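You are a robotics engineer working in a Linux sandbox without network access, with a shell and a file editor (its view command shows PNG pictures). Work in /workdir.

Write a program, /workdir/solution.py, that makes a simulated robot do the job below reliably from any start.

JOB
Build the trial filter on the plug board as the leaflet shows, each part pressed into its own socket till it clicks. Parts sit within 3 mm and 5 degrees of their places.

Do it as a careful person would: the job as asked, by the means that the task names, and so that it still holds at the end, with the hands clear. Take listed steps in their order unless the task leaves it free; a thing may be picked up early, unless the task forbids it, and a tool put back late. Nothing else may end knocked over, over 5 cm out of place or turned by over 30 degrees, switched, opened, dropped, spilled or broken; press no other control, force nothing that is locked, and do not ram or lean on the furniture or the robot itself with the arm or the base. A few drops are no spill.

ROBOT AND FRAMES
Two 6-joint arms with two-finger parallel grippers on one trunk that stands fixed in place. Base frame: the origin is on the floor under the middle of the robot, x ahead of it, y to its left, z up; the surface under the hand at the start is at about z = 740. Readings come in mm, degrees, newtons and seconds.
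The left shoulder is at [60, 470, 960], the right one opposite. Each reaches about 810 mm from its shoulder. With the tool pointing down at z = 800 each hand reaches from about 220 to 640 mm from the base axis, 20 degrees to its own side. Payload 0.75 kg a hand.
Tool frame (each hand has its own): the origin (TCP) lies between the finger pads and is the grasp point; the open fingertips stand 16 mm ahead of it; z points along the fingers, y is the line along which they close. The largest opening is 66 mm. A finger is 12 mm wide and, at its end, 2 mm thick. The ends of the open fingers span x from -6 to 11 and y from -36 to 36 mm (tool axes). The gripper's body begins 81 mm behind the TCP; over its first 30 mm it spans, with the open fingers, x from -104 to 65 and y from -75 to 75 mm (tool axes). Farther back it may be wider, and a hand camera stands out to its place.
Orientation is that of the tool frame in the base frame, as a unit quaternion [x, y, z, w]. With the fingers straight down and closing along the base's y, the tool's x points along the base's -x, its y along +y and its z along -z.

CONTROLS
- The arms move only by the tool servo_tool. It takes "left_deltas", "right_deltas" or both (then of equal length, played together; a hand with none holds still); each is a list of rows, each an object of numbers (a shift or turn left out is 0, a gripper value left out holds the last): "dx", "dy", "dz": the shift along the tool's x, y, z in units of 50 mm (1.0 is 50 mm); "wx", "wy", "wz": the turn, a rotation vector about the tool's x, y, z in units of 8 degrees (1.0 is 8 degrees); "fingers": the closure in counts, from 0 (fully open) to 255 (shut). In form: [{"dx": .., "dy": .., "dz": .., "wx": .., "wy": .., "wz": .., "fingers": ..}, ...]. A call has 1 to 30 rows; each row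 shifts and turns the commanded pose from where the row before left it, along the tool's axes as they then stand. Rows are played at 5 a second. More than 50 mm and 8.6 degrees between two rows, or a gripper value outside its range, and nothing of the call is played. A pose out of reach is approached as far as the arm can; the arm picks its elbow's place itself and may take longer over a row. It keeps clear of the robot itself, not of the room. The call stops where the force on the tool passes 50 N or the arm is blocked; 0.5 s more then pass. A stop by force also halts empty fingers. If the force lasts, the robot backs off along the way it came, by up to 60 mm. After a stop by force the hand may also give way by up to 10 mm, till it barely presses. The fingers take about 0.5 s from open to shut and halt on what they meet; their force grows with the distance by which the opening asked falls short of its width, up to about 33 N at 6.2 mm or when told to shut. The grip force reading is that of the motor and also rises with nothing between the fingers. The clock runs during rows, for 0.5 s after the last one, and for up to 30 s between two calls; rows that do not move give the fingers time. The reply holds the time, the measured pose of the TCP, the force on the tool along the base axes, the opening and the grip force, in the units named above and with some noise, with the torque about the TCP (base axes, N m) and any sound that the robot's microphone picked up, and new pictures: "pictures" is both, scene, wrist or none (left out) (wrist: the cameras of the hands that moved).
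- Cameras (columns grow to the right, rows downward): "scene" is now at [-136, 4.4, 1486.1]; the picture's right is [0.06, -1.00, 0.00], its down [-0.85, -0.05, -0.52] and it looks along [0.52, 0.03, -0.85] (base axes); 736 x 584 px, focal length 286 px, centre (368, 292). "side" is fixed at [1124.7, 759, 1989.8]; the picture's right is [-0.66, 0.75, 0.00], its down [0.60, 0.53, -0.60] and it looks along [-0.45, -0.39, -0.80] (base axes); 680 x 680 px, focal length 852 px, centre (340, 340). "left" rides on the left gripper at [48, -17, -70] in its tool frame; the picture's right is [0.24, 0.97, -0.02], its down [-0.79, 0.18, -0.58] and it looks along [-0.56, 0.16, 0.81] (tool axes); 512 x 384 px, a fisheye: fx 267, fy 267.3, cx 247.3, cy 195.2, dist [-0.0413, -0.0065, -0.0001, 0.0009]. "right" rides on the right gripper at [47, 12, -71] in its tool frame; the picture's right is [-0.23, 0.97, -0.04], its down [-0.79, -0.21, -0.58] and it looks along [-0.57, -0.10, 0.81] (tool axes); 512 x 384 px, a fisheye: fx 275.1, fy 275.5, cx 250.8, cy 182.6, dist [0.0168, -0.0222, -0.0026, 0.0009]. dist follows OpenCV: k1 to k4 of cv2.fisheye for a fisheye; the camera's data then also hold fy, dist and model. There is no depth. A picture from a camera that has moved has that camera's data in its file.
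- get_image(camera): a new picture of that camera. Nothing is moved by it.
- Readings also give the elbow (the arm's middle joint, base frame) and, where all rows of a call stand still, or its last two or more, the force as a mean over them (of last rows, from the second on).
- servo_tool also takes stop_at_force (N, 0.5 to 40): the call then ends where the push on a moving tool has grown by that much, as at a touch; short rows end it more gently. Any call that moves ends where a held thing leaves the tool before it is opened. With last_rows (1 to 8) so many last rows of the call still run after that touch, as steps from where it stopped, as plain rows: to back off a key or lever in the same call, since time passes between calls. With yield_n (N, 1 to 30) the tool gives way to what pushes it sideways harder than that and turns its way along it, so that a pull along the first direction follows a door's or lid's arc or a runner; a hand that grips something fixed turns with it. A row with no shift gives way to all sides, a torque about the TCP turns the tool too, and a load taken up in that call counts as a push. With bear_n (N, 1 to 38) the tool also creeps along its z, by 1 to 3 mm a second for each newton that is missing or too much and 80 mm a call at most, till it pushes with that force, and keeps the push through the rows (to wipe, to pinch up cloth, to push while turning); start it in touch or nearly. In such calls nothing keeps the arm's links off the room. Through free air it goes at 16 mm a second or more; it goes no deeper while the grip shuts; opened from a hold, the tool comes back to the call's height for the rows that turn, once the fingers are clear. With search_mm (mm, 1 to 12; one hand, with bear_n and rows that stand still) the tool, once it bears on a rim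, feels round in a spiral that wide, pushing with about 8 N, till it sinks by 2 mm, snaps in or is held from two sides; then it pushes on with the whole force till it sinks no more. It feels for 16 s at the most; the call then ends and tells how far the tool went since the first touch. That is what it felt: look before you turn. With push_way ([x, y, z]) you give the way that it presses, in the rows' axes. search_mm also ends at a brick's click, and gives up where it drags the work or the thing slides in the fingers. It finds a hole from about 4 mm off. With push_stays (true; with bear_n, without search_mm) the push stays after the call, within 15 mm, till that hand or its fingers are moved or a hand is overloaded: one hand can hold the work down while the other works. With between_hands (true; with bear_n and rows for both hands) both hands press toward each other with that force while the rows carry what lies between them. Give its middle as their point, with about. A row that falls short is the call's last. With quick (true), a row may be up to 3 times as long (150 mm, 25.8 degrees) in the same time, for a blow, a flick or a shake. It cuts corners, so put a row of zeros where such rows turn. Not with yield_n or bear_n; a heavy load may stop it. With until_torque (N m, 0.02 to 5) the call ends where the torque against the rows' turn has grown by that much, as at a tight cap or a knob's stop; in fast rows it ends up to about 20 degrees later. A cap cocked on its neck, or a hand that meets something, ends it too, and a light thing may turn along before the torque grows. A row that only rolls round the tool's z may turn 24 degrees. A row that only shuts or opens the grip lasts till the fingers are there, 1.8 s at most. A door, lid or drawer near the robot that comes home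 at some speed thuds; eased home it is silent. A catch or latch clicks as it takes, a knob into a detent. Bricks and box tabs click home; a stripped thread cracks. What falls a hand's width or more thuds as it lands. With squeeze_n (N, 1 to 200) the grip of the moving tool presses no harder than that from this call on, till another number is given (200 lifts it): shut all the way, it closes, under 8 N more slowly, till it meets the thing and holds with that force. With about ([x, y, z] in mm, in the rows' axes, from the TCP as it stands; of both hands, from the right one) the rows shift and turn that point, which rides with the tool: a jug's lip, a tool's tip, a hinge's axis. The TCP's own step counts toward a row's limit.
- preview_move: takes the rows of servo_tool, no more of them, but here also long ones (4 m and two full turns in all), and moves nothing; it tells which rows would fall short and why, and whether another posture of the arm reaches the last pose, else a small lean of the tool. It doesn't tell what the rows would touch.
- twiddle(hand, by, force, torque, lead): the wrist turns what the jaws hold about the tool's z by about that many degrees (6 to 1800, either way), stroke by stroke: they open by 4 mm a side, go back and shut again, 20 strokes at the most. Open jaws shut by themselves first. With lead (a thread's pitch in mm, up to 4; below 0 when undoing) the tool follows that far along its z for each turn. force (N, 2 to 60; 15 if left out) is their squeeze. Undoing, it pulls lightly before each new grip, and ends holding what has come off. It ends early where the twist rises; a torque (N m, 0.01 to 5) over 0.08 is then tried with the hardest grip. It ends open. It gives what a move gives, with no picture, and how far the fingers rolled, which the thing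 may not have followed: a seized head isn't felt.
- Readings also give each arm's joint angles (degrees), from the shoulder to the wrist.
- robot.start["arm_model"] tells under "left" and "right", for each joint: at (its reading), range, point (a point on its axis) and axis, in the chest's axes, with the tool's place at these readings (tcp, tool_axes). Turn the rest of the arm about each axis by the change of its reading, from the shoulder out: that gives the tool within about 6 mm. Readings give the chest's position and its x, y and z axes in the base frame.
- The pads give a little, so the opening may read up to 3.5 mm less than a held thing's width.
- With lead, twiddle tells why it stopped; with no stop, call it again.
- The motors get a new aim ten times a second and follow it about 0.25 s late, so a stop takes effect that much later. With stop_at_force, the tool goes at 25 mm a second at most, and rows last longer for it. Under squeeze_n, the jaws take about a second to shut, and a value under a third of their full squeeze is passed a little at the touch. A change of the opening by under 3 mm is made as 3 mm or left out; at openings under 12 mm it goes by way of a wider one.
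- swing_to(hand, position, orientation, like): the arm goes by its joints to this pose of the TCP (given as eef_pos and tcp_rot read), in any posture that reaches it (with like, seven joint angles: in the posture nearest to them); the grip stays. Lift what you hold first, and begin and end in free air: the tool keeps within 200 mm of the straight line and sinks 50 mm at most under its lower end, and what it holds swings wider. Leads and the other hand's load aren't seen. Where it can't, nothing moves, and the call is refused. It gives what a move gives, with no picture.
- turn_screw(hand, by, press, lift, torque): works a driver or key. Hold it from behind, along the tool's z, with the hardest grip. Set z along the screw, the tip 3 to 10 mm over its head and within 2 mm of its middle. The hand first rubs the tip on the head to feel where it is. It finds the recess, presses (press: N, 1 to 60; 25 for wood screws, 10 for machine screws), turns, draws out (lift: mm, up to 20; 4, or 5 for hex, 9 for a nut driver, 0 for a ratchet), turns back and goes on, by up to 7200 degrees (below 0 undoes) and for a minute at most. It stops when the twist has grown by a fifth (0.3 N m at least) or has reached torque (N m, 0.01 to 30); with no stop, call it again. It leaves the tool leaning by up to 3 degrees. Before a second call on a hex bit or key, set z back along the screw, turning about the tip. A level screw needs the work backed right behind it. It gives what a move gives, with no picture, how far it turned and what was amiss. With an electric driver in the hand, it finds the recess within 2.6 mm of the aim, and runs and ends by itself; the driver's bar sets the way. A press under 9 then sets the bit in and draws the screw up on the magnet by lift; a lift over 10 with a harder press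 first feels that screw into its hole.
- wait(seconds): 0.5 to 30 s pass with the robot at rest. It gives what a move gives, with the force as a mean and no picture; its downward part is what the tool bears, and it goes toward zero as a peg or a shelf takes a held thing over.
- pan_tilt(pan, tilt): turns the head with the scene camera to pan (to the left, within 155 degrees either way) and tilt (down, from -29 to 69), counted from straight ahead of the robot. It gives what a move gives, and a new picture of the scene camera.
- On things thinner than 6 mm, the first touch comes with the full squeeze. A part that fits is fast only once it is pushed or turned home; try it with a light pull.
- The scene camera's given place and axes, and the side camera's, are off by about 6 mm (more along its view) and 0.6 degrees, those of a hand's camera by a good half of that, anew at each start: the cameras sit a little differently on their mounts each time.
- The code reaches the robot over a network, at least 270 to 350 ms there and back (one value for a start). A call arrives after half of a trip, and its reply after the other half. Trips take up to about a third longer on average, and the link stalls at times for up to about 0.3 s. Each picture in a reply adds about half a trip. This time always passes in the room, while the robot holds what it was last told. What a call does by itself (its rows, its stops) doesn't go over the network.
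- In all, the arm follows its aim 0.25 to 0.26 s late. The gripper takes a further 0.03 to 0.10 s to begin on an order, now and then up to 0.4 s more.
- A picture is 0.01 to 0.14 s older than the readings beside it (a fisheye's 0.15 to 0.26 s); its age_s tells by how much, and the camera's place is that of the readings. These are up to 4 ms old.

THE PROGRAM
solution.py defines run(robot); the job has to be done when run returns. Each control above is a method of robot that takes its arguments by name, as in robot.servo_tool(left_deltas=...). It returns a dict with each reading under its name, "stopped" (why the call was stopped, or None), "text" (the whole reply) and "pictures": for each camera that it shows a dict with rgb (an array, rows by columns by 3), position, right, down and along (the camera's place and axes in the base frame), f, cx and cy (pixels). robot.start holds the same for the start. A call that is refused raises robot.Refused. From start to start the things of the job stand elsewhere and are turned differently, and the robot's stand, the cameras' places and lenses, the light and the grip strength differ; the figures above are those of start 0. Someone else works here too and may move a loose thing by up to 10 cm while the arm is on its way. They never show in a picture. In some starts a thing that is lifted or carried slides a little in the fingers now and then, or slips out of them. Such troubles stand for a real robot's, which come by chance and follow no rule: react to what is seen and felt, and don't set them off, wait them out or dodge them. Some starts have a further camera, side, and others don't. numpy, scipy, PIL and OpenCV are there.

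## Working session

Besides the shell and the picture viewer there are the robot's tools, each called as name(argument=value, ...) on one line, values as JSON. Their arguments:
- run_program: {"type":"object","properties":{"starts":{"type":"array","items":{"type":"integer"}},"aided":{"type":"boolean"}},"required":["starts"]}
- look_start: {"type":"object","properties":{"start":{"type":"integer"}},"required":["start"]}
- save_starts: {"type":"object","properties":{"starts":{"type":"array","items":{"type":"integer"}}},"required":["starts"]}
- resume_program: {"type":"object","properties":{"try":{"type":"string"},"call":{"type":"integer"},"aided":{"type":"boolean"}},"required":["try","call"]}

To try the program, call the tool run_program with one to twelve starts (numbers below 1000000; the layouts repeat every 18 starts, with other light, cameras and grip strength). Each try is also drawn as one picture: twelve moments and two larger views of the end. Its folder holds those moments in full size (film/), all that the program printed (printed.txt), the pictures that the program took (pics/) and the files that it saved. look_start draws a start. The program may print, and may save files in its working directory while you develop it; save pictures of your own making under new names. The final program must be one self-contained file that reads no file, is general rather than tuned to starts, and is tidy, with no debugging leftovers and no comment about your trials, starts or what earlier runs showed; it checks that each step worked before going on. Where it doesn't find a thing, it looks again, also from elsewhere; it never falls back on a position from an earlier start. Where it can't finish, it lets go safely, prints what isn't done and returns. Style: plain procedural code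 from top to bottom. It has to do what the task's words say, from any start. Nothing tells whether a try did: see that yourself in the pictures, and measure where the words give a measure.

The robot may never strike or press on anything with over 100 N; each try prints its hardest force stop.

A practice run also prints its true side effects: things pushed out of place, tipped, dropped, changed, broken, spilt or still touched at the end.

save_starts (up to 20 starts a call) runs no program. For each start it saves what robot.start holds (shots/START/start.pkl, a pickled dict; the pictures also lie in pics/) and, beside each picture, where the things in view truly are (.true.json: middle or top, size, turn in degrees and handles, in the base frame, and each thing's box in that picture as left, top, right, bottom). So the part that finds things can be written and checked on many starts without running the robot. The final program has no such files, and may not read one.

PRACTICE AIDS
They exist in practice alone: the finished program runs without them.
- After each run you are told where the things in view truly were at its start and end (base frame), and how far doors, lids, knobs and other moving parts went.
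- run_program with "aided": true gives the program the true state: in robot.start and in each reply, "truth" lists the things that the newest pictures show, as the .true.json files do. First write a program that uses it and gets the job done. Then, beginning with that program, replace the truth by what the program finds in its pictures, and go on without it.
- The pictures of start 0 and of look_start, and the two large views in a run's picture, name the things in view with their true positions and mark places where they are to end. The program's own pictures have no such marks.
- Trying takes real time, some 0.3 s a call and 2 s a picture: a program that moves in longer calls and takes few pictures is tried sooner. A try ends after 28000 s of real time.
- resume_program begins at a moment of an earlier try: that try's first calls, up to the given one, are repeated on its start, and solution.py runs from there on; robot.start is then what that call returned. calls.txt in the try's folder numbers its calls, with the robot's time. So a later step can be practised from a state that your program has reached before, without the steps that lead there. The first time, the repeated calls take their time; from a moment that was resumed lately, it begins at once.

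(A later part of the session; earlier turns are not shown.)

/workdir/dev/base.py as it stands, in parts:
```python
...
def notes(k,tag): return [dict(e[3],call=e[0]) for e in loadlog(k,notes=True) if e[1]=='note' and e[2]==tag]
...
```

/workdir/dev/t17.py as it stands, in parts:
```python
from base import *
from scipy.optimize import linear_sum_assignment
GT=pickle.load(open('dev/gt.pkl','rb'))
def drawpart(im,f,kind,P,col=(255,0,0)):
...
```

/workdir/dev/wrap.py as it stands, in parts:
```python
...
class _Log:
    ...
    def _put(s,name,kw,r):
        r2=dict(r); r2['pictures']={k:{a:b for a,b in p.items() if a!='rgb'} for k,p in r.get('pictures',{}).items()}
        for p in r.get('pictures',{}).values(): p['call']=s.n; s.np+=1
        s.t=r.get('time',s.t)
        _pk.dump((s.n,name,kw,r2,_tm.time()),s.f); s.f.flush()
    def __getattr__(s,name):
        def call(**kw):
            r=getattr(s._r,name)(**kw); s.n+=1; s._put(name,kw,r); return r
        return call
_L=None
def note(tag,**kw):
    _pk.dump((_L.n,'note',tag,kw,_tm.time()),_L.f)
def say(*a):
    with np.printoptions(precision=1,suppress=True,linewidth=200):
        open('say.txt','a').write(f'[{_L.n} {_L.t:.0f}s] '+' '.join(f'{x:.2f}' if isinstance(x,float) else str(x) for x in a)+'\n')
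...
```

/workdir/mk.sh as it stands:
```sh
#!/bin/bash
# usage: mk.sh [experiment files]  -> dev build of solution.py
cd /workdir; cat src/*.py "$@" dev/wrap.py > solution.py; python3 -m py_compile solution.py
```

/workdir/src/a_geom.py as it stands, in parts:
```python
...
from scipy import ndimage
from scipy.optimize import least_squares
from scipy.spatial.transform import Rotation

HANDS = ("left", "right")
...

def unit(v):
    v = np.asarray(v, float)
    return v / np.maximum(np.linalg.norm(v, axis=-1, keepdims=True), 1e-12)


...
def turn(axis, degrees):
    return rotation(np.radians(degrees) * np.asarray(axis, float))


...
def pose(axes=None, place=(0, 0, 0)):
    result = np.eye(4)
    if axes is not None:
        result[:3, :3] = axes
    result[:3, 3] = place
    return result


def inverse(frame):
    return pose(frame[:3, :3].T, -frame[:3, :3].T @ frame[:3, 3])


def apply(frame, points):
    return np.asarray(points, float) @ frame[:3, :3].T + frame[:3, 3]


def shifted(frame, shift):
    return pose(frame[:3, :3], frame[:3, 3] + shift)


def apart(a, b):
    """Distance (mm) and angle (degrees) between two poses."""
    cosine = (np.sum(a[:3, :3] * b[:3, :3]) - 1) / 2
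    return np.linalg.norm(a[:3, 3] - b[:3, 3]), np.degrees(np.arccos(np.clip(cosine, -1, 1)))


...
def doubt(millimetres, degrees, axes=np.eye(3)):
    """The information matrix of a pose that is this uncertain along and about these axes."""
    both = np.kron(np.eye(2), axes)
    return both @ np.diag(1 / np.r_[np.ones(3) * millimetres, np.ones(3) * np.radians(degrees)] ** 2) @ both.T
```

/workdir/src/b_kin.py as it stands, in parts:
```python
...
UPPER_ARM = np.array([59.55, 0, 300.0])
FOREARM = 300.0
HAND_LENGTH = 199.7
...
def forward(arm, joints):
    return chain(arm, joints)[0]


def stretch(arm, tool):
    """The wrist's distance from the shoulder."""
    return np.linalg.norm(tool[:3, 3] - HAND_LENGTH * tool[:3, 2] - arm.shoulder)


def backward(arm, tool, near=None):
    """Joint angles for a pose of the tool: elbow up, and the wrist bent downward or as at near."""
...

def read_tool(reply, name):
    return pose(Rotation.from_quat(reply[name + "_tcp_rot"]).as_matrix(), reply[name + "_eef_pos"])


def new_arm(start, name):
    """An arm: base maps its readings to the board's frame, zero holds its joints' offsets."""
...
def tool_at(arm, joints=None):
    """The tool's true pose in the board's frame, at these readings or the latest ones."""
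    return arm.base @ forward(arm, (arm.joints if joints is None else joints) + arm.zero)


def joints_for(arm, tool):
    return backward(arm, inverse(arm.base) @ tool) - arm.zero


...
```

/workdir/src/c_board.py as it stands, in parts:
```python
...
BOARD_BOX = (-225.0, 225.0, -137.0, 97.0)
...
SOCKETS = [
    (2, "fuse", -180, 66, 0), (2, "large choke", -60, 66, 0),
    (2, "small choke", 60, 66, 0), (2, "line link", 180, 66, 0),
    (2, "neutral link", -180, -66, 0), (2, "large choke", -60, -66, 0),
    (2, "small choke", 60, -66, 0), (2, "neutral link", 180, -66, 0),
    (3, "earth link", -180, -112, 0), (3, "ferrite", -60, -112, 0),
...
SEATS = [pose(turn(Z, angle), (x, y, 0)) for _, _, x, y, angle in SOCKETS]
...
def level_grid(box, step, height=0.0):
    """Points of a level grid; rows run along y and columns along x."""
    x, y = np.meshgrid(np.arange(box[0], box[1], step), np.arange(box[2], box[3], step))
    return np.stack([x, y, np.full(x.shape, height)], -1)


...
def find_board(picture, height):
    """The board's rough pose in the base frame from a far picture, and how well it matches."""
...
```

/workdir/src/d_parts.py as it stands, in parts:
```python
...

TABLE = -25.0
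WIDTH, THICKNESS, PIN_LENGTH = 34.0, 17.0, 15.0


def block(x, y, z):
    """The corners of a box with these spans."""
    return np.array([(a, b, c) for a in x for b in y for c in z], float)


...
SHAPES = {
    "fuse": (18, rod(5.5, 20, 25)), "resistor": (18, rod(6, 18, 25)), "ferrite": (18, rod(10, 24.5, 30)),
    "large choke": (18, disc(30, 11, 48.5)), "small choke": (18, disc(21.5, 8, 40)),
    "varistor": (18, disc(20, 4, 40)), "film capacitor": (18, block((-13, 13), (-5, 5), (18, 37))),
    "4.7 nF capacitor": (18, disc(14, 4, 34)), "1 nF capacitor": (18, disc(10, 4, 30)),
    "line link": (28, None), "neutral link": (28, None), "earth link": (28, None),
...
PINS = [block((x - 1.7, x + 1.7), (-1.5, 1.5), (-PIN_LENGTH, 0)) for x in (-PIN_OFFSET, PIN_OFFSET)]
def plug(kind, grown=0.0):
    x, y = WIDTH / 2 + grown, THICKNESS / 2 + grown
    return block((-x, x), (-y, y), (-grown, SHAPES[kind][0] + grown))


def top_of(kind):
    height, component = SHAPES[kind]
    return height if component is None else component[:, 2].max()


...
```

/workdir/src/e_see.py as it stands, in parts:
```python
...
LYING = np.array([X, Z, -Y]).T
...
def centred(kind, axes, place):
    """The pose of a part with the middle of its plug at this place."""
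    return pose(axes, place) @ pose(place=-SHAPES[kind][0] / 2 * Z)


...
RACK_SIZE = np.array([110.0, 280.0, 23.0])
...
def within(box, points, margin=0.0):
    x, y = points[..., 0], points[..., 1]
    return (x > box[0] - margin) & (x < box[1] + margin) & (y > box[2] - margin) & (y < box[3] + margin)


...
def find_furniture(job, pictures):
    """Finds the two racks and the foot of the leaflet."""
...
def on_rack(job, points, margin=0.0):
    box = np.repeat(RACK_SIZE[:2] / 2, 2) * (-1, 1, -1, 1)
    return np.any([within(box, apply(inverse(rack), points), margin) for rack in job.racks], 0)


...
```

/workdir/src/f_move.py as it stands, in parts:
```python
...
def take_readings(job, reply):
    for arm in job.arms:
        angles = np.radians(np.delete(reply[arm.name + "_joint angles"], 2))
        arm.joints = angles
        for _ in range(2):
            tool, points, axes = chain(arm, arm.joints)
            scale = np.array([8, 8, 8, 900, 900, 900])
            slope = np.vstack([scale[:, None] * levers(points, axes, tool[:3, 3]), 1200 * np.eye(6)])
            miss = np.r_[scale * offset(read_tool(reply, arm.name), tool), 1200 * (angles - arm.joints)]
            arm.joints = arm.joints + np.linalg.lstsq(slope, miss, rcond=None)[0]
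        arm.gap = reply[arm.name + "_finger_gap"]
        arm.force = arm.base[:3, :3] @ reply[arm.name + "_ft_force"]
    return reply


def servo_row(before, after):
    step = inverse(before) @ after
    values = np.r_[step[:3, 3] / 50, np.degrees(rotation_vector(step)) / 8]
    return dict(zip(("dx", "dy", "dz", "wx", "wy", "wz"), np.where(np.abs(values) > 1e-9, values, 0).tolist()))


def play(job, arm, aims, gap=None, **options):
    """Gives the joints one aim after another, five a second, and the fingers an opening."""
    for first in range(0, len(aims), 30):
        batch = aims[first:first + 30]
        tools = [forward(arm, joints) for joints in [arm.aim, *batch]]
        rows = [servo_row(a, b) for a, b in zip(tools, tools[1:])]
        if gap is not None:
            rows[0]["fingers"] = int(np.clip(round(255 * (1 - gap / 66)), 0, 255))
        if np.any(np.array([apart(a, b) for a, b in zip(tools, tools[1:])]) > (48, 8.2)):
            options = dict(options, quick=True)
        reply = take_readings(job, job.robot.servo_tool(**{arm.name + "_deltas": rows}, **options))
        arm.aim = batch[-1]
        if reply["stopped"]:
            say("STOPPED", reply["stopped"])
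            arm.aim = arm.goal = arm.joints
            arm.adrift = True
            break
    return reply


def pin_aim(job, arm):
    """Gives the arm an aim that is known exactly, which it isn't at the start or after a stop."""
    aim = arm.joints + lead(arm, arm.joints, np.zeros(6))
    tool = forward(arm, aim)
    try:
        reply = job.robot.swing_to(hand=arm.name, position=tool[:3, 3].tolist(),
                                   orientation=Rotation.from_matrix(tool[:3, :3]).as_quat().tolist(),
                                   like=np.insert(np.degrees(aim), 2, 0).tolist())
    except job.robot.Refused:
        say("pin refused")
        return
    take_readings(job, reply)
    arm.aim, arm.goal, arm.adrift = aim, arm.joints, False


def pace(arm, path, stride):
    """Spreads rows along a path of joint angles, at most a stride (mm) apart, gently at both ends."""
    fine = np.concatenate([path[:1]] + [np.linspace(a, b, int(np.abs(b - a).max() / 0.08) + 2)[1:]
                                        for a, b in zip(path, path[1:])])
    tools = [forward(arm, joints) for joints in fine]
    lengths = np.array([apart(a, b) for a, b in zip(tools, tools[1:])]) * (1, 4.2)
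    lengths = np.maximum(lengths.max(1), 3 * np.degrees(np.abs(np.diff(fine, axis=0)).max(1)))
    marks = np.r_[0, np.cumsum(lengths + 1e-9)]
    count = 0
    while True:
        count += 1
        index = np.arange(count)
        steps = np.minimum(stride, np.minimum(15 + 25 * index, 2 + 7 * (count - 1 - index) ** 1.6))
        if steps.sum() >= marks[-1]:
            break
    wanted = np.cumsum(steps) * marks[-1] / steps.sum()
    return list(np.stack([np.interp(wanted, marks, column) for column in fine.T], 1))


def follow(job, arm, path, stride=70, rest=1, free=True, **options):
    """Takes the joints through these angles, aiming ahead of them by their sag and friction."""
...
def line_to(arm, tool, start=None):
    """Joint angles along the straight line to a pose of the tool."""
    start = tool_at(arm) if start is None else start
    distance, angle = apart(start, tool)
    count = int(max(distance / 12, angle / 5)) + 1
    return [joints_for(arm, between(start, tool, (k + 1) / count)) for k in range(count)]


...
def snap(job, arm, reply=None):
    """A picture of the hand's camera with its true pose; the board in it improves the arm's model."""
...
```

```bash
cd /workdir && python3 - <<'E'
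import re
s=open('src/b_kin.py').read()
a=s.index('def stretch(arm'); b=s.index('def read_tool')
s=s[:a]+'''def backward(arm, tools):
    """Joint angles for one pose of the tool or many, with the elbow up and the wrist bent downward."""
    wrist = tools[..., :3, 3] - HAND_LENGTH * tools[..., :3, 2] - arm.shoulder
    x, y, z = wrist.reshape(-1, 3).T
    upper, crook = np.linalg.norm(UPPER_ARM), np.arctan2(UPPER_ARM[0], UPPER_ARM[2])
    span = np.clip(np.sqrt(x * x + y * y + z * z), 20, upper + FOREARM - 1e-6)
    heading = np.arctan2(y, x)
    lean = (np.arctan2(np.hypot(x, y), z) - crook
            - np.arccos((upper ** 2 + span ** 2 - FOREARM ** 2) / (2 * upper * span)))
    bend = crook + np.arccos((span ** 2 - upper ** 2 - FOREARM ** 2) / (2 * upper * FOREARM))
    forearm = Rotation.from_euler("ZY", np.c_[heading, lean + bend]).as_matrix()
    rest = forearm.transpose(0, 2, 1) @ tools[..., :3, :3].reshape(-1, 3, 3)
    twist, spin = np.arctan2(rest[:, 1, 2], rest[:, 0, 2]), np.arctan2(rest[:, 2, 1], -rest[:, 2, 0])
    nod = np.arccos(np.clip(rest[:, 2, 2], -1, 1))
    joints = np.c_[arm.side * heading, lean, bend, arm.side * twist, nod, arm.side * spin]
    return joints.reshape(tools.shape[:-2] + (6,))


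'''+s[b:]
open('src/b_kin.py','w').write(s)

s=open('src/a_geom.py').read()
s=s.replace('''def shifted(frame, shift):
    return pose(frame[:3, :3], frame[:3, 3] + shift)
''','''def shifted(frames, shift):
    return pose(place=shift) @ frames
''')
s=s.replace('from scipy.optimize import least_squares\n','from scipy.optimize import linear_sum_assignment\n')
open('src/a_geom.py','w').write(s)

s=open('src/d_parts.py').read()
s=s.replace('''def top_of(kind):
    height, component = SHAPES[kind]
    return height if component is None else component[:, 2].max()
''','''def solids_of(kind):
    return [*PINS, plug(kind)] + ([] if SHAPES[kind][1] is None else [SHAPES[kind][1]])


def top_of(kind):
    return solids_of(kind)[-1][:, 2].max()
''')
open('src/d_parts.py','w').write(s)

s=open('src/f_move.py').read()
a=s.index('def play('); b=s.index('def pin_aim')
s=s[:a]+'''def play(job, arm, aims, gap=None, **options):
    """Gives the joints one aim after another, five a second, and the fingers an opening."""
    aims = [*np.linspace(arm.aim, aims[0], int(np.abs(aims[0] - arm.aim).sum() / 0.2) + 2)[1:-1], *aims]
    for first in range(0, len(aims), 30):
        batch = aims[first:first + 30]
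        tools = [forward(arm, joints) for joints in [arm.aim, *batch]]
        rows = [servo_row(a, b) for a, b in zip(tools, tools[1:])]
        if gap is not None:
            rows[0]["fingers"] = int(np.clip(round(255 * (1 - gap / WIDE_OPEN)), 0, 255))
        if np.any(np.array([apart(a, b) for a, b in zip(tools, tools[1:])]) > (48, 8.2)):
            options = dict(options, quick=True)
        reply = take_readings(job, job.robot.servo_tool(**{arm.name + "_deltas": rows}, **options))
        arm.aim = batch[-1]
        if reply["stopped"] or "out of reach" in reply["text"]:
            arm.aim = arm.goal = arm.joints
            arm.adrift = True
            break
    return reply


'''+s[b:]
s=s.replace('''        arm.force = arm.base[:3, :3] @ reply[arm.name + "_ft_force"]
''','''        arm.force = arm.base[:3, :3] @ reply[arm.name + "_ft_force"]
        arm.moment = arm.base[:3, :3] @ reply[arm.name + "_moment"] * 1000
''')
open('src/f_move.py','w').write(s)
s=open('src/d_parts.py').read()
s=s.replace('TABLE = -25.0\n','TABLE = -25.0\nWIDE_OPEN = 66.0\n')
open('src/d_parts.py','w').write(s)
s=open('dev/wrap.py').read()
s=s.replace("s.n+=1; s._put(name,kw,r); return r","""s.n+=1; s._put(name,kw,r)
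            x={k:v for k,v in r.items() if v and not k.startswith(('left_','right_','left joints','right joints','chest','head','pictures','text','time','taken'))}
            if x: say('!!',x)
            return r""")
open('dev/wrap.py','w').write(s)
E
cat > src/g_plan.py <<'E'


# ---------------------------------------------------------------- where a hand can safely be

JOINT_ROOM = np.radians([(-120, -50, 20, -170, 8, -173), (130, 68.5, 160, 170, 114, 173)])
JOINT_EASE = np.radians([2, 0.8, 4, 4, 4, 3])
PARKED = np.radians([-10, -10, 100, 0, 90, 0])
# Costs grow steeply near limits and obstacles; a touch counts as 1. Nothing costlier than this is tried.
TOO_COSTLY = 12.0


def box_round(frame, solid, margin=0.0):
    low, high = solid.min(0), solid.max(0)
    return frame @ pose(place=(low + high) / 2), (high - low) / 2 + margin


def part_boxes(kind, frame):
    return [box_round(frame, solid) for solid in [np.concatenate(PINS), *solids_of(kind)[2:]]]


def obstacles(job, but=None):
    """Boxes round the bench, the robot's stand and the parts that no hand holds, but one."""
    here, stand = np.eye(4), job.arms[0].base
    boxes = [box_round(here, block((-1500, 1500), (-900, 900), (-400, TABLE - 2))),
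             box_round(here, block((-1500, 1500), (350, 900), (-400, 900))),
             box_round(here, block(BOARD_BOX[:2], BOARD_BOX[2:], (-400, -2))),
             box_round(stand, block((-400, 188), (-900, 900), (0, 854))),
             box_round(job.leaflet @ pose(turn(X, -26)), block((-210, 210), (0, 200), (-50, 310)), 8)]
    boxes += [box_round(here, block((side * 620, side * 1500), (-900, 900), (-400, 60))) for side in (-1, 1)]
    boxes += [box_round(stand, arm.shoulder + block((-100, 100), (-100, 100), (-400, 60))) for arm in job.arms]
    boxes += [box_round(rack, block((-0.5, 0.5), (-0.5, 0.5), (-9, 1)) * RACK_SIZE, 1) for rack in job.racks]
    for part in job.parts:
        if part is not but and part.frame is not None and all(arm.part is not part for arm in job.arms):
            boxes += part_boxes(part.kind, part.frame)
    return boxes


def hand_balls(arm, gap):
    """Balls (x, y, z, radius) that fill the fingers, their rail, the cameras and the wrist, in the tool's frame."""
    balls = []
    for z in (14.7, 12, 8.5, 4, -2, -9, -18, -28, -39, -50, -62):
        wide, thick = np.interp(-z, (-16, 50), (4, 22)), np.interp(-z, (-16, 50), (2.5, 28)) / 2
        balls += [(1 + k * (wide - thick), side * (gap / 2 + thick), z, thick) for k in (-1, 1) for side in (-1, 1)]
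    balls += [(x, y, -86, 17) for x in (-10, 10) for y in range(-63, 64, 21)]
    balls += [(x, y, z, 14) for x, z in ((-55, -120), (-73, -113), (-90, -106), (-95, -118), (-85, -128))
              for y in (-13, 13)]
    balls += [(54, arm.stated_mount[1, 3], -79, 19), (40, 0, -105, 22), (0, 0, -125, 38), (0, 0, -165, 42), (0, 0, -205, 48)]
    return np.array(balls, np.float32)


def part_balls(kind):
    return np.array([(x, 0, z, 8.5) for x in (-9.5, 9.5) for z in np.linspace(-7, top_of(kind) - 8, 5)], np.float32)


def risk(boxes, frames, balls):
    """How near these balls come to the boxes, for each of these poses."""
    points = (balls[:, :3] @ frames[:, :3, :3].transpose(0, 2, 1) + frames[:, None, :3, 3]).astype(np.float32)
    low, high = (points - balls[:, 3:]).min(1) - 8, (points + balls[:, 3:]).max(1) + 8
    costs = np.zeros(len(frames))
    for frame, half in boxes:
        middle, extent = frame[:3, 3], np.abs(frame[:3, :3]) @ half
        near = np.all((low < middle + extent) & (high > middle - extent), 1)
        local = np.abs(frame[:3, :3].T.astype(np.float32) @ (points[near] - middle.astype(np.float32)).reshape(-1, 3).T)
        local -= half[:, None]
        distance = np.sqrt(np.sum(np.maximum(local, 0) ** 2, 0)) + np.minimum(local.max(0), 0)
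        clearance = (distance.reshape(-1, len(balls)) - balls[:, 3]).min(1)
        costs[near] += np.exp(-np.maximum(clearance, -15) / 1.6) * (1 + np.maximum(-15 - clearance, 0))
    return costs


def strain(joints):
    room = np.minimum(joints - JOINT_ROOM[0], JOINT_ROOM[1] - joints)
    return np.exp(np.minimum(-room / JOINT_EASE, 20)).sum(-1) + TOO_COSTLY * np.any(room < 0, -1)


def hand_costs(arm, boxes, tools, gap, rise=50.0):
    """What speaks against bringing the hand straight down to each of these poses."""
    costs = np.full(len(tools), np.inf)
    able = np.flatnonzero(tools[:, 2, 2] < -0.3)
    if len(able):
        low, high = joints_for(arm, tools[able]), joints_for(arm, shifted(tools[able], rise * Z))
        costs[able] = np.maximum(strain(low), strain(high)) + (np.abs(high - low).max(1) / 0.9) ** 4
        able = costs < TOO_COSTLY
        costs[able] += risk(boxes, tools[able], hand_balls(arm, gap))
    return costs


def viewpoints(job, arm, place, distance):
    """Joint angles at which the hand's camera looks down at a place, and what speaks against each."""
    slants = [(0, 0)] + [(slant, angle) for slant in (12, 24, 36, 48) for angle in range(0, 360, 30)]
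    hold = pose(turn(X, 8)) @ inverse(arm.mount)
    tools = np.array([pose(turn(turn(Z, angle) @ X, slant) @ turn(Z, spin) @ turn(X, 180), place)
                      for slant, angle in slants for spin in range(0, 360, 20)]) @ pose(place=-distance * Z) @ hold
    boxes = [(frame, half + 12) for frame, half in obstacles(job)]
    costs = hand_costs(arm, boxes, tools, WIDE_OPEN, rise=0) + (np.repeat(slants, 18, 0)[:, 0] / 45) ** 2
    return joints_for(arm, tools), costs


def route(job, arm, start, goal, gap):
    """Joint angles that lead from start to goal, with the arm raised as far as the things on the way need."""
    balls = hand_balls(arm, gap)
    if arm.part:
        load = part_balls(arm.part.kind)
        balls = np.r_[balls, np.c_[apply(arm.hold, load[:, :3]), load[:, 3]]]
    balls[:, 3] += min(16, 60 * np.abs(goal - start).max())
    boxes, lift = obstacles(job), np.radians([0, -1, 0, 0, 0, 0])
    best = (np.inf, None)
    for first in (0, 4, 10, 22):
        for last in (0, 4, 10, 22):
            path = [start, start + first * lift, goal + last * lift, goal]
            tools = np.array([tool_at(arm, joints) for joints in subdivided(path, 0.04)])
            costs = risk(boxes, tools, balls)
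            excess = np.log1p(costs.max()) - np.log1p(max(costs[0], costs[-1]))
            best = min(best, (10 * excess + np.log1p(costs).sum() / 50 + (first + last) / 100, path[1:]), key=first_of)
            if best[0] < 0.03:
                return best[1]
    return best[1]


# ---------------------------------------------------------------- choosing grips

FLIPS = np.array([np.eye(4), pose(turn(Z, 180))])
# The point between the pads that holds a part, in the tool's frame.
PINCH = np.array([1.0, 0, 10])


def grips(kind):
    """Ways to hold a part: the tool's poses in the part's frame, the widths held, and what speaks against each."""
    middle, top = min(SHAPES[kind][0] - 7, 14), top_of(kind)
    found = []
    for across, start, width, height, cost in ((X, Z, WIDTH, middle, 0), (Y, Z, THICKNESS, middle, 0.2),
                                               (Z, Y, top, top / 2, 0.3 if SHAPES[kind][1] is None else 1)):
        for angle in range(0, 360, 4):
            ahead = turn(across, angle) @ start
            found += [(pose(np.array([np.cross(way, ahead), way, ahead]).T, height * Z) @ pose(place=-PINCH), width, cost)
                      for way in (across, -across)]
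    return [np.array(values) for values in zip(*found)]


GRIPS = {kind: grips(kind) for kind in SHAPES}


def grip_costs(arm, boxes, tools, widths, play):
    """What speaks against these poses of the hand, each open by some play more than a width."""
    costs = np.zeros(len(tools))
    for width in set(widths):
        costs[widths == width] = hand_costs(arm, boxes, tools[widths == width], min(width + play, WIDE_OPEN))
    return costs


def plugging_costs(arm, boxes, kind, seat):
    """For each grip, what speaks against plugging the part in with it."""
    frames, widths, _ = GRIPS[kind]
    costs = np.min([grip_costs(arm, boxes, seat @ flip @ frames, widths, 3) for flip in FLIPS], 0)
    return costs + 0.3 * (1 + frames[:, 2, 2]) + TOO_COSTLY * (frames[:, 2, 2] > -0.5)


def picks(arm, boxes, part):
    """The ways to pick a part up, best first: (cost, grip's number, tool's pose, opening, whether it is square)."""
    frames, widths, own = GRIPS[part.kind]
    boxes = boxes + [box_round(part.frame, pin, -1) for pin in PINS]
    found = []
    for lean in (0, -8, 8, -16, 16):
        askew = pose(turn(X, lean), PINCH) @ pose(place=-PINCH)
        for play, rise, extra in ((12, 0, 0), (6, 0, 0.3), (8, 4, 0.6), (4, 5, 1.5)):
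            tools = shifted(part.frame @ frames @ askew, rise * Z)
            costs = grip_costs(arm, boxes, tools, widths, play) + own + extra + (lean / 14) ** 2
            found += [(costs[k] + 0.2 * (1 + tools[k, 2, 2]), k, tools[k], widths[k] + play, not lean and not rise)
                      for k in np.flatnonzero(costs < TOO_COSTLY)]
    return sorted(found, key=first_of)


def resting_places(job, boxes, kind):
    """Poses in which a part can be laid down on the board or the mat, and what speaks against each."""
    mat = level_grid((-520, 521, -175, 150), 52, TABLE).reshape(-1, 3)
    mat = mat[~within(BOARD_BOX, mat, 35) & ~on_rack(job, mat, 35)]
    places = np.r_[block(np.arange(-200, 201, 20), (-115, -90, -60, -30, 0), (0,)), mat]
    frames = np.repeat([[centred(kind, turn(Z, angle) @ LYING, THICKNESS / 2 * Z) for angle in range(0, 360, 15)]],
                       len(places), 0)
    frames[..., :3, 3] += places[:, None]
    frames = frames.reshape(-1, 4, 4)
    costs = risk(boxes, shifted(frames, 12 * Z), part_balls(kind) + (0, 0, 0, 6)) + 0.2 * (frames[:, 2, 3] < 0)
    return frames[costs < 1], costs[costs < 1]


def lies_square(job, part):
    """Whether a part lies flat or stands straight, so that its tilt is beyond doubt."""
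    return np.abs(part.frame[2, :3]).max() > np.cos(np.radians(5))


def plan_move(job, part, seat):
    """The best next move with a part: into its socket, or to a place where it can be gripped for that."""
    boxes, (frames, widths, _) = obstacles(job, but=part), GRIPS[part.kind]
    plugging = {arm.name: plugging_costs(arm, boxes, part.kind, seat) for arm in job.arms}
    options = []
    for arm in job.arms:
        for cost, k, tool, opening, square in picks(arm, boxes, part):
            cost += sum(1.0 for failed in part.failures if np.all(np.array(apart(failed, tool)) < (12, 15)))
            options.append(SimpleNamespace(arm=arm, grip=k, tool=tool, width=widths[k], opening=opening, rest=None, picking=cost,
                                           cost=cost + plugging[arm.name][k] + (0 if square and lies_square(job, part) else 3)))
    best = min(options, key=lambda option: option.cost, default=None)
    if best is None or best.cost < 0.7:
        return best

    rests, values = resting_places(job, boxes, part.kind)
    onward = 3 + min(costs.min() for costs in plugging.values()) + np.linalg.norm(rests[:, :2, 3] - (0, -110), axis=1) / 300
    for arm in job.arms:
        costs = plugging[arm.name] + TOO_COSTLY * ((frames[:, 1, 2] > -0.5) | (widths != WIDTH))
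        for k in [k for k in np.argsort(costs)[:8] if costs[k] < TOO_COSTLY]:
            onward = np.minimum(onward, costs[k] + hand_costs(arm, boxes, rests @ frames[k], WIDTH + 16))
    values = values + onward + 0.5
    order = np.argsort(values)
    tried = set()
    for option in sorted(options, key=lambda option: option.picking):
        sort = (option.arm.name, option.grip // 8, option.grip % 2)
        if sort in tried:
            continue
        tried.add(sort)
        for batch in np.array_split(order, len(order) // 300 + 1):
            if option.picking + values[batch[0]] > min(best.cost, TOO_COSTLY) - 0.05:
                break
            ends = (rests[batch, None] @ FLIPS).reshape(-1, 4, 4)
            costs = hand_costs(option.arm, boxes, ends @ frames[option.grip], option.width + 12)
            costs += option.picking + np.repeat(values[batch], 2)
            if costs.min() < best.cost:
                best = SimpleNamespace(**dict(vars(option), cost=costs.min(), rest=ends[costs.argmin()]))
    return best if best.cost < TOO_COSTLY else None


def socket_order(job):
    """The leaflet's steps in turn, from the back row forward, so that no part is in the way of a later one."""
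    def rank(index):
        step, _, _, y, angle = SOCKETS[index]
        return step, 0 if angle else -y

    def cost(index):
        boxes = fixed + [box for other in left if other != index for box in part_boxes(SOCKETS[other][1], SEATS[other])]
        slanted = GRIPS[SOCKETS[index][1]][0][:, 1, 2] < -0.6
        return min(plugging_costs(arm, boxes, SOCKETS[index][1], SEATS[index])[slanted].min() for arm in job.arms)

    fixed = obstacles(SimpleNamespace(**dict(vars(job), parts=[])))
    left, order = list(range(len(SOCKETS))), []
    while left:
        last = min((index for index in left if rank(index) == max(map(rank, left))), key=cost)
        say("order", last, SOCKETS[last], cost(last))
        left.remove(last)
        order.insert(0, last)
    return order
E
python3 - <<'E'
s=open('/workdir/src/a_geom.py').read()
s=s.replace('''def unit(v):''','''def first_of(items):
    return items[0]


def unit(v):''')
open('/workdir/src/a_geom.py','w').write(s)
s=open('/workdir/src/f_move.py').read()
s=s.replace('''def pace(arm, path, stride):
    """Spreads rows along a path of joint angles, at most a stride (mm) apart, gently at both ends."""
    fine = np.concatenate([path[:1]] + [np.linspace(a, b, int(np.abs(b - a).max() / 0.08) + 2)[1:]
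                                        for a, b in zip(path, path[1:])])
''','''def subdivided(path, step):
    return np.concatenate([path[:1]] + [np.linspace(a, b, int(np.abs((b - a) * (1, 1, 1, 0.5, 0.5, 0.3)).max() / step) + 2)[1:]
                                        for a, b in zip(path, path[1:])])


def pace(arm, path, stride):
    """Spreads rows along a path of joint angles, at most a stride (mm) apart, gently at both ends."""
    fine = subdivided(path, 0.06)
''')
open('/workdir/src/f_move.py','w').write(s)
E
cat > src/h_look.py <<'E'


# ---------------------------------------------------------------- going about and looking

def travel(job, arm, goal, then=(), **options):
    """Takes an arm through free air to these joint angles and on along a path; the other arm makes way."""
    for other in job.arms:
        if other is not arm and goal is not PARKED and np.abs(other.joints - PARKED).max() > 0.2:
            travel(job, other, PARKED)
    if arm.adrift:
        pin_aim(job, arm)
    path = route(job, arm, arm.joints, goal, max(arm.gap, options.get("gap", 0)))
    return follow(job, arm, [*path, *then], **options)


def look_from(job, arm, joints):
    options = {} if arm.part else {"gap": WIDE_OPEN}
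    return snap(job, arm, travel(job, arm, joints, rest=2, pictures="wrist", **options))


def look_at(job, place, distance, arms=None, near=None, unlike=()):
    """A picture of a place from above, by the arm that can do it best, from elsewhere than some other pictures."""
    best = (np.inf, None, None)
    for arm in arms or job.arms:
        joints, costs = viewpoints(job, arm, place, distance)
        costs += 0.2 * np.linalg.norm((joints - (arm.joints if near is None else near))[:, 3:], axis=1)
        costs += 0.3 * (np.abs(arm.joints - PARKED).max() < 0.2)
        for picture in unlike:
            eyes = np.array([apply(tool_at(arm, angles), arm.mount[:3, 3]) for angles in joints])
            costs += np.exp(-np.sum((eyes - picture["pose"][:3, 3]) ** 2, 1) / (0.4 * distance) ** 2)
        best = min(best, (costs.min(), arm, joints[costs.argmin()]), key=first_of)
    say("look", place, distance, best[0], best[1] and best[1].name)
    return look_from(job, *best[1:]) if best[0] < TOO_COSTLY else None


def get_bearings(job):
    """Finds the board, and learns each arm's true geometry from views of it. Tells whether that worked."""
    for arm in job.arms:
        pin_aim(job, arm)
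        follow(job, arm, [PARKED])
    board, match = find_board(job.robot.get_image(camera="scene")["pictures"]["scene"], 770)
    say("board", board[:3, 3], match)
    for arm in job.arms:
        arm.base = arm.stated_base = inverse(board)
    for arm in job.arms:
        visited = []
        for distance in (330, 300, 260, 220, 280, 200, 260, 220):
            joints, costs = viewpoints(job, arm, np.array([arm.side * 140, -45, 0]), distance)
            if visited:
                costs -= 0.8 * np.linalg.norm((joints[:, None] - visited) * (2, 2, 2, 2, 2, 1), axis=2).min(1).clip(0, 1.5)
            costs += strain(1.08 * joints) + 0.1 * np.linalg.norm(joints - arm.joints, axis=1)
            visited.append(joints[costs.argmin()])
            say("calibrate", np.degrees(visited[-1]), costs.min())
            job.pictures.append(look_from(job, arm, visited[-1]))
        say("zero", np.degrees(arm.zero), arm.mount[:3, 3], np.sqrt(np.diag(arm.unsure)) * np.r_[1, 1, 1, [57] * 9, 1, 1, 1, 57, 57, 57] * 10)


def survey(job):
    """Looks over the whole bench and notes where the racks, the leaflet and the loose parts are."""
    places = [(side * x, y, TABLE) for side in (1, -1) for x, y in
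              ((100, -165), (290, -150), (470, -140), (470, 30), (450, 200), (280, 190), (280, 20), (95, 135))]
    job.pictures = [picture for picture in (look_at(job, np.array(place), 250) for place in places) if picture]
E
cat > dev/e11.py <<'E'
def run(robot):
    job=SimpleNamespace(robot=robot,arms=[new_arm(robot.start,h) for h in HANDS],parts=[],racks=[],leaflet=pose(place=(0,100,TABLE)),pictures=[],mat=np.array([-.35,-.2,-.55]))
    get_bearings(job); survey(job)
    note('arms',arms=[{k:v for k,v in vars(a).items() if k!='lens'} for a in job.arms])
E
cat > dev/t21.py <<'E'
from t17 import *
import collections
def mkjob(k):
    job,S=load(k); find_furniture(job,S); job.arms=[SimpleNamespace(**a) for a in notes(k,'arms')[0]['arms']]
    job.parts=[SimpleNamespace(kind=kk,frame=P,failures=[],seated=False) for kk,P,t in GT[k[1]]]; return job
if __name__=='__main__':
  for s in map(int,sys.argv[1:]):
    job=mkjob((10,s)); t=time.time(); order=socket_order(job); print(s,order,time.time()-t)
    for i in order:
        kind=SOCKETS[i][1]; c=[p for p in job.parts if p.kind==kind and not p.seated]
        if not c: job.parts.append(SimpleNamespace(kind=kind,frame=SEATS[i],failures=[],seated=True)); continue
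        p=c[0]; t=time.time(); m=plan_move(job,p,SEATS[i])
        print(i,kind,p.frame[:3,3].round(),'%.1fs'%(time.time()-t),m and (m.arm.name,int(m.grip),float(m.opening),'%.2f %.2f'%(m.picking,m.cost),None if m.rest is None else (m.rest[:3,3].round(),m.rest[:2,2].round(1))))
        p.frame=SEATS[i]; p.seated=True
E
python3 dev/t21.py 0
```

```text
order 11 (3, 'earth link', 180, -112, 0) 0.07080065895636298
order 10 (3, 'earth link', 60, -112, 0) 0.0713916938979422
order 8 (3, 'earth link', -180, -112, 0) 0.0779182929745674
order 9 (3, 'ferrite', -60, -112, 0) 0.10532084586817492
order 12 (3, 'varistor', -144, 0, 90) 0.09342279704987344
order 13 (3, 'resistor', -96, 0, 90) 0.09361780178376228
order 14 (3, 'film capacitor', -24, 0, 90) 0.09417010866675621
order 15 (3, 'film capacitor', 96, 0, 90) 0.0941233107485091
order 18 (3, '1 nF capacitor', 144, 22, 90) 1.0718633210205046
order 19 (3, '1 nF capacitor', 144, -22, 90) 0.09664330773206584
order 16 (3, '4.7 nF capacitor', 24, 22, 90) 1.2715703599110397
order 17 (3, '4.7 nF capacitor', 24, -22, 90) 0.10334083686063603
order 7 (2, 'neutral link', 180, -66, 0) 0.07030963014916694
order 4 (2, 'neutral link', -180, -66, 0) 0.08336780721771091
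order 6 (2, 'small choke', 60, -66, 0) 0.09396915401481237
order 5 (2, 'large choke', -60, -66, 0) 0.10662952650780483
order 3 (2, 'line link', 180, 66, 0) 0.07035419281657414
order 2 (2, 'small choke', 60, 66, 0) 0.09392568911403605
order 1 (2, 'large choke', -60, 66, 0) 0.11750487175705052
order 0 (2, 'fuse', -180, 66, 0) 0.16523599896470692
0 [0, 1, 2, 3, 5, 6, 4, 7, 17, 16, 19, 18, 15, 14, 13, 12, 9, 8, 10, 11] 1.315610647201538
0 fuse [ 253. -121.  -16.] 0.4s ('right', 450, 37.0, '1.41 2.25', (array([208., -94.,   8.]), array([-0.9,  0.5])))
1 large choke [436.  49. -16.] 0.4s ('right', 47, 46.0, '0.09 0.85', (array([ 189., -113.,    8.]), array([-1. , -0.3])))
2 small choke [-247. -126.  -16.] 0.4s ('left', 452, 52.0, '1.51 2.24', (array([-131.,  -32.,    8.]), array([-1. ,  0.3])))
3 line link [-408. -208.  -16.] 0.4s ('left', 443, 40.0, '0.86 1.59', (array([ 148., -122.,    8.]), array([0.9, 0.5])))
5 large choke [-360.  175.  -16.] 0.4s ('left', 45, 46.0, '0.07 0.82', (array([-131.,  -32.,    8.]), array([-1. ,  0.3])))
6 small choke [-325.   18.   -5.] 0.4s ('left', 91, 46.0, '0.82 0.83', None)
4 neutral link [ 143. -191.  -16.] 0.4s ('left', 446, 40.0, '0.73 1.44', (array([-146.,   -0.,    8.]), array([-1.,  0.])))
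7 neutral link [393. 192. -16.] 0.2s ('right', 71, 46.0, '0.17 0.24', None)
15 film capacitor [-267.   35.  -16.] 0.5s ('left', 45, 46.0, '0.07 0.80', (array([-151.,   -0.,    8.]), array([-1.,  0.])))
14 film capacitor [253.  62. -16.] 0.4s ('right', 445, 49.0, '1.45 2.23', (array([116., -82.,   8.]), array([ 0.5, -0.9])))
13 resistor [-478. -144.  -16.] 0.2s ('left', 68, 46.0, '0.16 0.27', None)
12 varistor [ 68. 118. -16.] 0.4s ('left', 445, 52.0, '1.80 2.55', (array([-151.,   -0.,    8.]), array([-1.,  0.])))
9 ferrite [250. 103. -16.] 0.4s ('right', 36, 42.0, '1.44 2.27', (array([ 149., -117.,    8.]), array([-1. ,  0.3])))
8 earth link [ -39. -178.  -16.] 0.4s ('left', 44, 46.0, '0.43 1.16', (array([   8., -108.,    8.]), array([ 0.9, -0.5])))
10 earth link [-465.  -32.  -16.] 0.2s ('left', 69, 46.0, '0.16 0.61', None)
11 earth link [-231.  238.  -16.] 0.4s ('left', 441, 40.0, '1.10 1.89', (array([ 130., -125.,    8.]), array([0.7, 0.7])))
```

```bash
cd /workdir && cat >> dev/e11.py <<'E'
    if robot.start['head pan, tilt']!=[3.5,58.7]: return
    job.leaflet=pose(place=(40,170,TABLE)); a=job.arms[0]
    for spin in (0,90,-90):
        R=turn(Z,spin)@turn(X,180)
        if strain(joints_for(a,pose(R,(-150,115,30))))>2 and spin==0: R=turn(Z,180)@R
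        say('strain',spin,np.degrees(joints_for(a,pose(R,(-150,115,30)))))
        if strain(joints_for(a,pose(R,(-150,115,30))))>5: continue
        travel(job,a,joints_for(a,pose(R,(-150,118,40))),gap=0)
        for d in (3,7,12,17,22):
            follow(job,a,line_to(a,pose(R,(-150,118,16-d))),stride=10); follow(job,a,line_to(a,pose(R,(-150,95+.3*d,16-d))),stride=4,rest=2,free=False)
            T=tool_at(a); say('probe',spin,'edge in tool frame',apply(inverse(T),(T[0,3],97,0)),a.force)
            follow(job,a,line_to(a,pose(R,(-150,118,16-d))),stride=10,free=False)
        follow(job,a,line_to(a,pose(R,(-150,118,40))),stride=10); follow(job,a,line_to(a,pose(R,(-150,85,40))),stride=10);follow(job,a,line_to(a,pose(R,(-150,85,8))),stride=4,free=False,rest=2); say('tip',tool_at(a)[2,3],a.force)
        follow(job,a,line_to(a,pose(R,(-150,85,50))),stride=10,free=False)
E
./mk.sh dev/e11.py
```

```text
(no output)
```

run_program(starts=[0,3,6,7])

```text
start 0: the program ran to its end; ended at 246 s after 99 calls; force stops 0; side effects: none; picture: runs/014_start0/film.png
truly, at the start (base frame, mm): fuse plug middle [323.0, -105.0, 749.0], turned -90.0 degrees; large choke middle [481.0, -290.0, 749.0], turned -82.0 degrees; small choke middle [335.0, 402.0, 749.0], turned 122.0 degrees; line link middle [243.0, 550.0, 749.0], turned 3.0 degrees; neutral link middle [638.0, -251.0, 749.0], turned -30.0 degrees; large choke middle [635.0, 494.0, 749.0], turned 34.0 degrees; small choke middle [468.0, 473.0, 774.0], turned -179.0 degrees; neutral link middle [257.0, -1.0, 749.0], turned -14.0 degrees; earth link middle [693.0, 383.0, 749.0], turned 128.0 degrees; ferrite plug middle [557.0, -108.0, 749.0], turned 38.0 degrees; earth link middle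 [275.0, 193.0, 749.0], turned 151.0 degrees; earth link middle [416.0, 619.0, 749.0], turned -162.0 degrees; varistor plug middle [573.0, 91.0, 749.0], turned 155.0 degrees; resistor plug middle [311.0, 626.0, 749.0], turned 89.0 degrees; film capacitor middle [501.0, -101.0, 749.0], turned -108.0 degrees; film capacitor middle [483.0, 404.0, 749.0], turned -11.0 degrees
truly, at the end (base frame, mm): fuse plug middle [323.0, -105.0, 749.0], turned -90.0 degrees; large choke middle [481.0, -290.0, 749.0], turned -82.0 degrees; small choke middle [335.0, 402.0, 749.0], turned 122.0 degrees; line link middle [243.0, 550.0, 749.0], turned 3.0 degrees; neutral link middle [638.0, -251.0, 749.0], turned -30.0 degrees; large choke middle [635.0, 494.0, 749.0], turned 34.0 degrees; small choke middle [468.0, 473.0, 774.0], turned -179.0 degrees; neutral link middle [257.0, -1.0, 749.0], turned -14.0 degrees; earth link middle [693.0, 383.0, 749.0], turned 128.0 degrees; ferrite plug middle [557.0, -108.0, 749.0], turned 38.0 degrees; earth link middle [275.0, 193.0, 749.0], turned 151.0 degrees; earth link middle [416.0, 619.0, 749.0], turned -162.0 degrees; varistor plug middle [573.0, 91.0, 749.0], turned 155.0 degrees; resistor plug middle [311.0, 626.0, 749.0], turned 89.0 degrees; film capacitor middle [501.0, -101.0, 749.0], turned -108.0 degrees; film capacitor middle [483.0, 404.0, 749.0], turned -11.0 degrees
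calls 99 pics 37 real 210s cpu 6s

start 3: the program ran to its end; ended at 125 s after 39 calls; force stops 0; side effects: none; picture: runs/014_start3/film.png
truly, at the start (base frame, mm): fuse plug middle [280.0, -262.0, 758.0], turned 177.0 degrees; large choke middle [458.0, -400.0, 758.0], turned 99.0 degrees; small choke middle [296.0, 223.0, 758.0], turned -47.0 degrees; line link middle [295.0, 288.0, 758.0], turned -17.0 degrees; neutral link middle [651.0, -264.0, 758.0], turned 147.0 degrees; large choke middle [285.0, 412.0, 758.0], turned -156.0 degrees; small choke middle [300.0, 154.0, 758.0], turned 161.0 degrees; neutral link middle [621.0, -422.0, 758.0], turned 13.0 degrees; earth link middle [605.0, 216.0, 758.0], turned -120.0 degrees; ferrite plug middle [298.0, -40.0, 758.0], turned -8.0 degrees; earth link middle [332.0, 505.0, 758.0], turned 37.0 degrees; earth link middle [726.0, 273.0, 758.0], turned 66.0 degrees; varistor plug middle [412.0, -235.0, 758.0], turned 74.0 degrees; resistor plug middle [700.0, 406.0, 758.0], turned -102.0 degrees; film capacitor middle [296.0, -126.0, 758.0], turned 11.0 degrees; film capacitor middle [528.0, 279.0, 758.0], turned -94.0 degrees
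truly, at the end (base frame, mm): fuse plug middle [280.0, -262.0, 758.0], turned 177.0 degrees; large choke middle [458.0, -400.0, 758.0], turned 99.0 degrees; small choke middle [296.0, 223.0, 758.0], turned -47.0 degrees; line link middle [295.0, 288.0, 758.0], turned -17.0 degrees; neutral link middle [651.0, -264.0, 758.0], turned 147.0 degrees; large choke middle [285.0, 412.0, 758.0], turned -156.0 degrees; small choke middle [300.0, 154.0, 758.0], turned 161.0 degrees; neutral link middle [621.0, -422.0, 758.0], turned 13.0 degrees; earth link middle [605.0, 216.0, 758.0], turned -120.0 degrees; ferrite plug middle [298.0, -40.0, 758.0], turned -8.0 degrees; earth link middle [332.0, 505.0, 758.0], turned 37.0 degrees; earth link middle [726.0, 273.0, 758.0], turned 66.0 degrees; varistor plug middle [412.0, -235.0, 758.0], turned 74.0 degrees; resistor plug middle [700.0, 406.0, 758.0], turned -102.0 degrees; film capacitor middle [296.0, -126.0, 758.0], turned 11.0 degrees; film capacitor middle [528.0, 279.0, 758.0], turned -94.0 degrees
calls 39 pics 37 real 122s cpu 6s

start 6: the program ran to its end; ended at 124 s after 39 calls; force stops 0; side effects: none; picture: runs/014_start6/film.png
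truly, at the start (base frame, mm): fuse plug middle [310.0, -81.0, 748.0], turned -175.0 degrees; large choke middle [279.0, -234.0, 748.0], turned 115.0 degrees; small choke middle [428.0, 577.0, 748.0], turned 112.0 degrees; line link middle [519.0, 597.0, 748.0], turned 26.0 degrees; neutral link middle [601.0, -375.0, 748.0], turned 107.0 degrees; large choke middle [557.0, 375.0, 748.0], turned -111.0 degrees; small choke middle [319.0, 83.0, 748.0], turned 25.0 degrees; neutral link middle [313.0, -148.0, 748.0], turned 134.0 degrees; earth link middle [380.0, 376.0, 748.0], turned 62.0 degrees; ferrite plug middle [530.0, -323.0, 748.0], turned -85.0 degrees; earth link middle [607.0, 552.0, 748.0], turned -72.0 degrees; earth link middle [717.0, 400.0, 748.0], turned -107.0 degrees; varistor plug middle [704.0, -193.0, 748.0], turned -128.0 degrees; resistor plug middle [620.0, 265.0, 748.0], turned 76.0 degrees; film capacitor middle [451.0, -343.0, 748.0], turned 45.0 degrees; film capacitor middle [306.0, 283.0, 748.0], turned 106.0 degrees
truly, at the end (base frame, mm): fuse plug middle [310.0, -81.0, 748.0], turned -175.0 degrees; large choke middle [279.0, -234.0, 748.0], turned 115.0 degrees; small choke middle [428.0, 577.0, 748.0], turned 112.0 degrees; line link middle [519.0, 597.0, 748.0], turned 26.0 degrees; neutral link middle [601.0, -375.0, 748.0], turned 107.0 degrees; large choke middle [557.0, 375.0, 748.0], turned -111.0 degrees; small choke middle [319.0, 83.0, 748.0], turned 25.0 degrees; neutral link middle [313.0, -148.0, 748.0], turned 134.0 degrees; earth link middle [380.0, 376.0, 748.0], turned 62.0 degrees; ferrite plug middle [530.0, -323.0, 748.0], turned -85.0 degrees; earth link middle [607.0, 552.0, 748.0], turned -72.0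 degrees; earth link middle [717.0, 400.0, 748.0], turned -107.0 degrees; varistor plug middle [704.0, -193.0, 748.0], turned -128.0 degrees; resistor plug middle [620.0, 265.0, 748.0], turned 76.0 degrees; film capacitor middle [451.0, -343.0, 748.0], turned 45.0 degrees; film capacitor middle [306.0, 283.0, 748.0], turned 106.0 degrees
calls 39 pics 37 real 123s cpu 6s

start 7: the program ran to its end; ended at 122 s after 39 calls; force stops 0; side effects: none; picture: runs/014_start7/film.png
truly, at the start (base frame, mm): fuse plug middle [310.0, -272.0, 754.0], turned 164.0 degrees; large choke middle [285.0, -138.0, 754.0], turned -158.0 degrees; small choke middle [287.0, 498.0, 754.0], turned 62.0 degrees; line link middle [721.0, 304.0, 754.0], turned -8.0 degrees; neutral link middle [438.0, -421.0, 754.0], turned -12.0 degrees; large choke middle [382.0, 483.0, 754.0], turned -124.0 degrees; small choke middle [255.0, 326.0, 754.0], turned 177.0 degrees; neutral link middle [372.0, -201.0, 754.0], turned 74.0 degrees; earth link middle [708.0, 425.0, 754.0], turned -171.0 degrees; ferrite plug middle [359.0, -373.0, 754.0], turned -161.0 degrees; earth link middle [561.0, 509.0, 754.0], turned -37.0 degrees; earth link middle [468.0, 561.0, 754.0], turned 87.0 degrees; varistor plug middle [486.0, -196.0, 754.0], turned -126.0 degrees; resistor plug middle [261.0, 408.0, 754.0], turned 114.0 degrees; film capacitor middle [302.0, -5.0, 754.0], turned -162.0 degrees; film capacitor middle [632.0, 298.0, 754.0], turned -61.0 degrees
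truly, at the end (base frame, mm): fuse plug middle [310.0, -272.0, 754.0], turned 164.0 degrees; large choke middle [285.0, -138.0, 754.0], turned -158.0 degrees; small choke middle [287.0, 498.0, 754.0], turned 62.0 degrees; line link middle [721.0, 304.0, 754.0], turned -8.0 degrees; neutral link middle [438.0, -421.0, 754.0], turned -12.0 degrees; large choke middle [382.0, 483.0, 754.0], turned -124.0 degrees; small choke middle [255.0, 326.0, 754.0], turned 177.0 degrees; neutral link middle [372.0, -201.0, 754.0], turned 74.0 degrees; earth link middle [708.0, 425.0, 754.0], turned -171.0 degrees; ferrite plug middle [359.0, -373.0, 754.0], turned -161.0 degrees; earth link middle [561.0, 509.0, 754.0], turned -37.0 degrees; earth link middle [468.0, 561.0, 754.0], turned 87.0 degrees; varistor plug middle [486.0, -196.0, 754.0], turned -126.0 degrees; resistor plug middle [261.0, 408.0, 754.0], turned 114.0 degrees; film capacitor middle [302.0, -5.0, 754.0], turned -162.0 degrees; film capacitor middle [632.0, 298.0, 754.0], turned -61.0 degrees
calls 39 pics 37 real 121s cpu 6s
```

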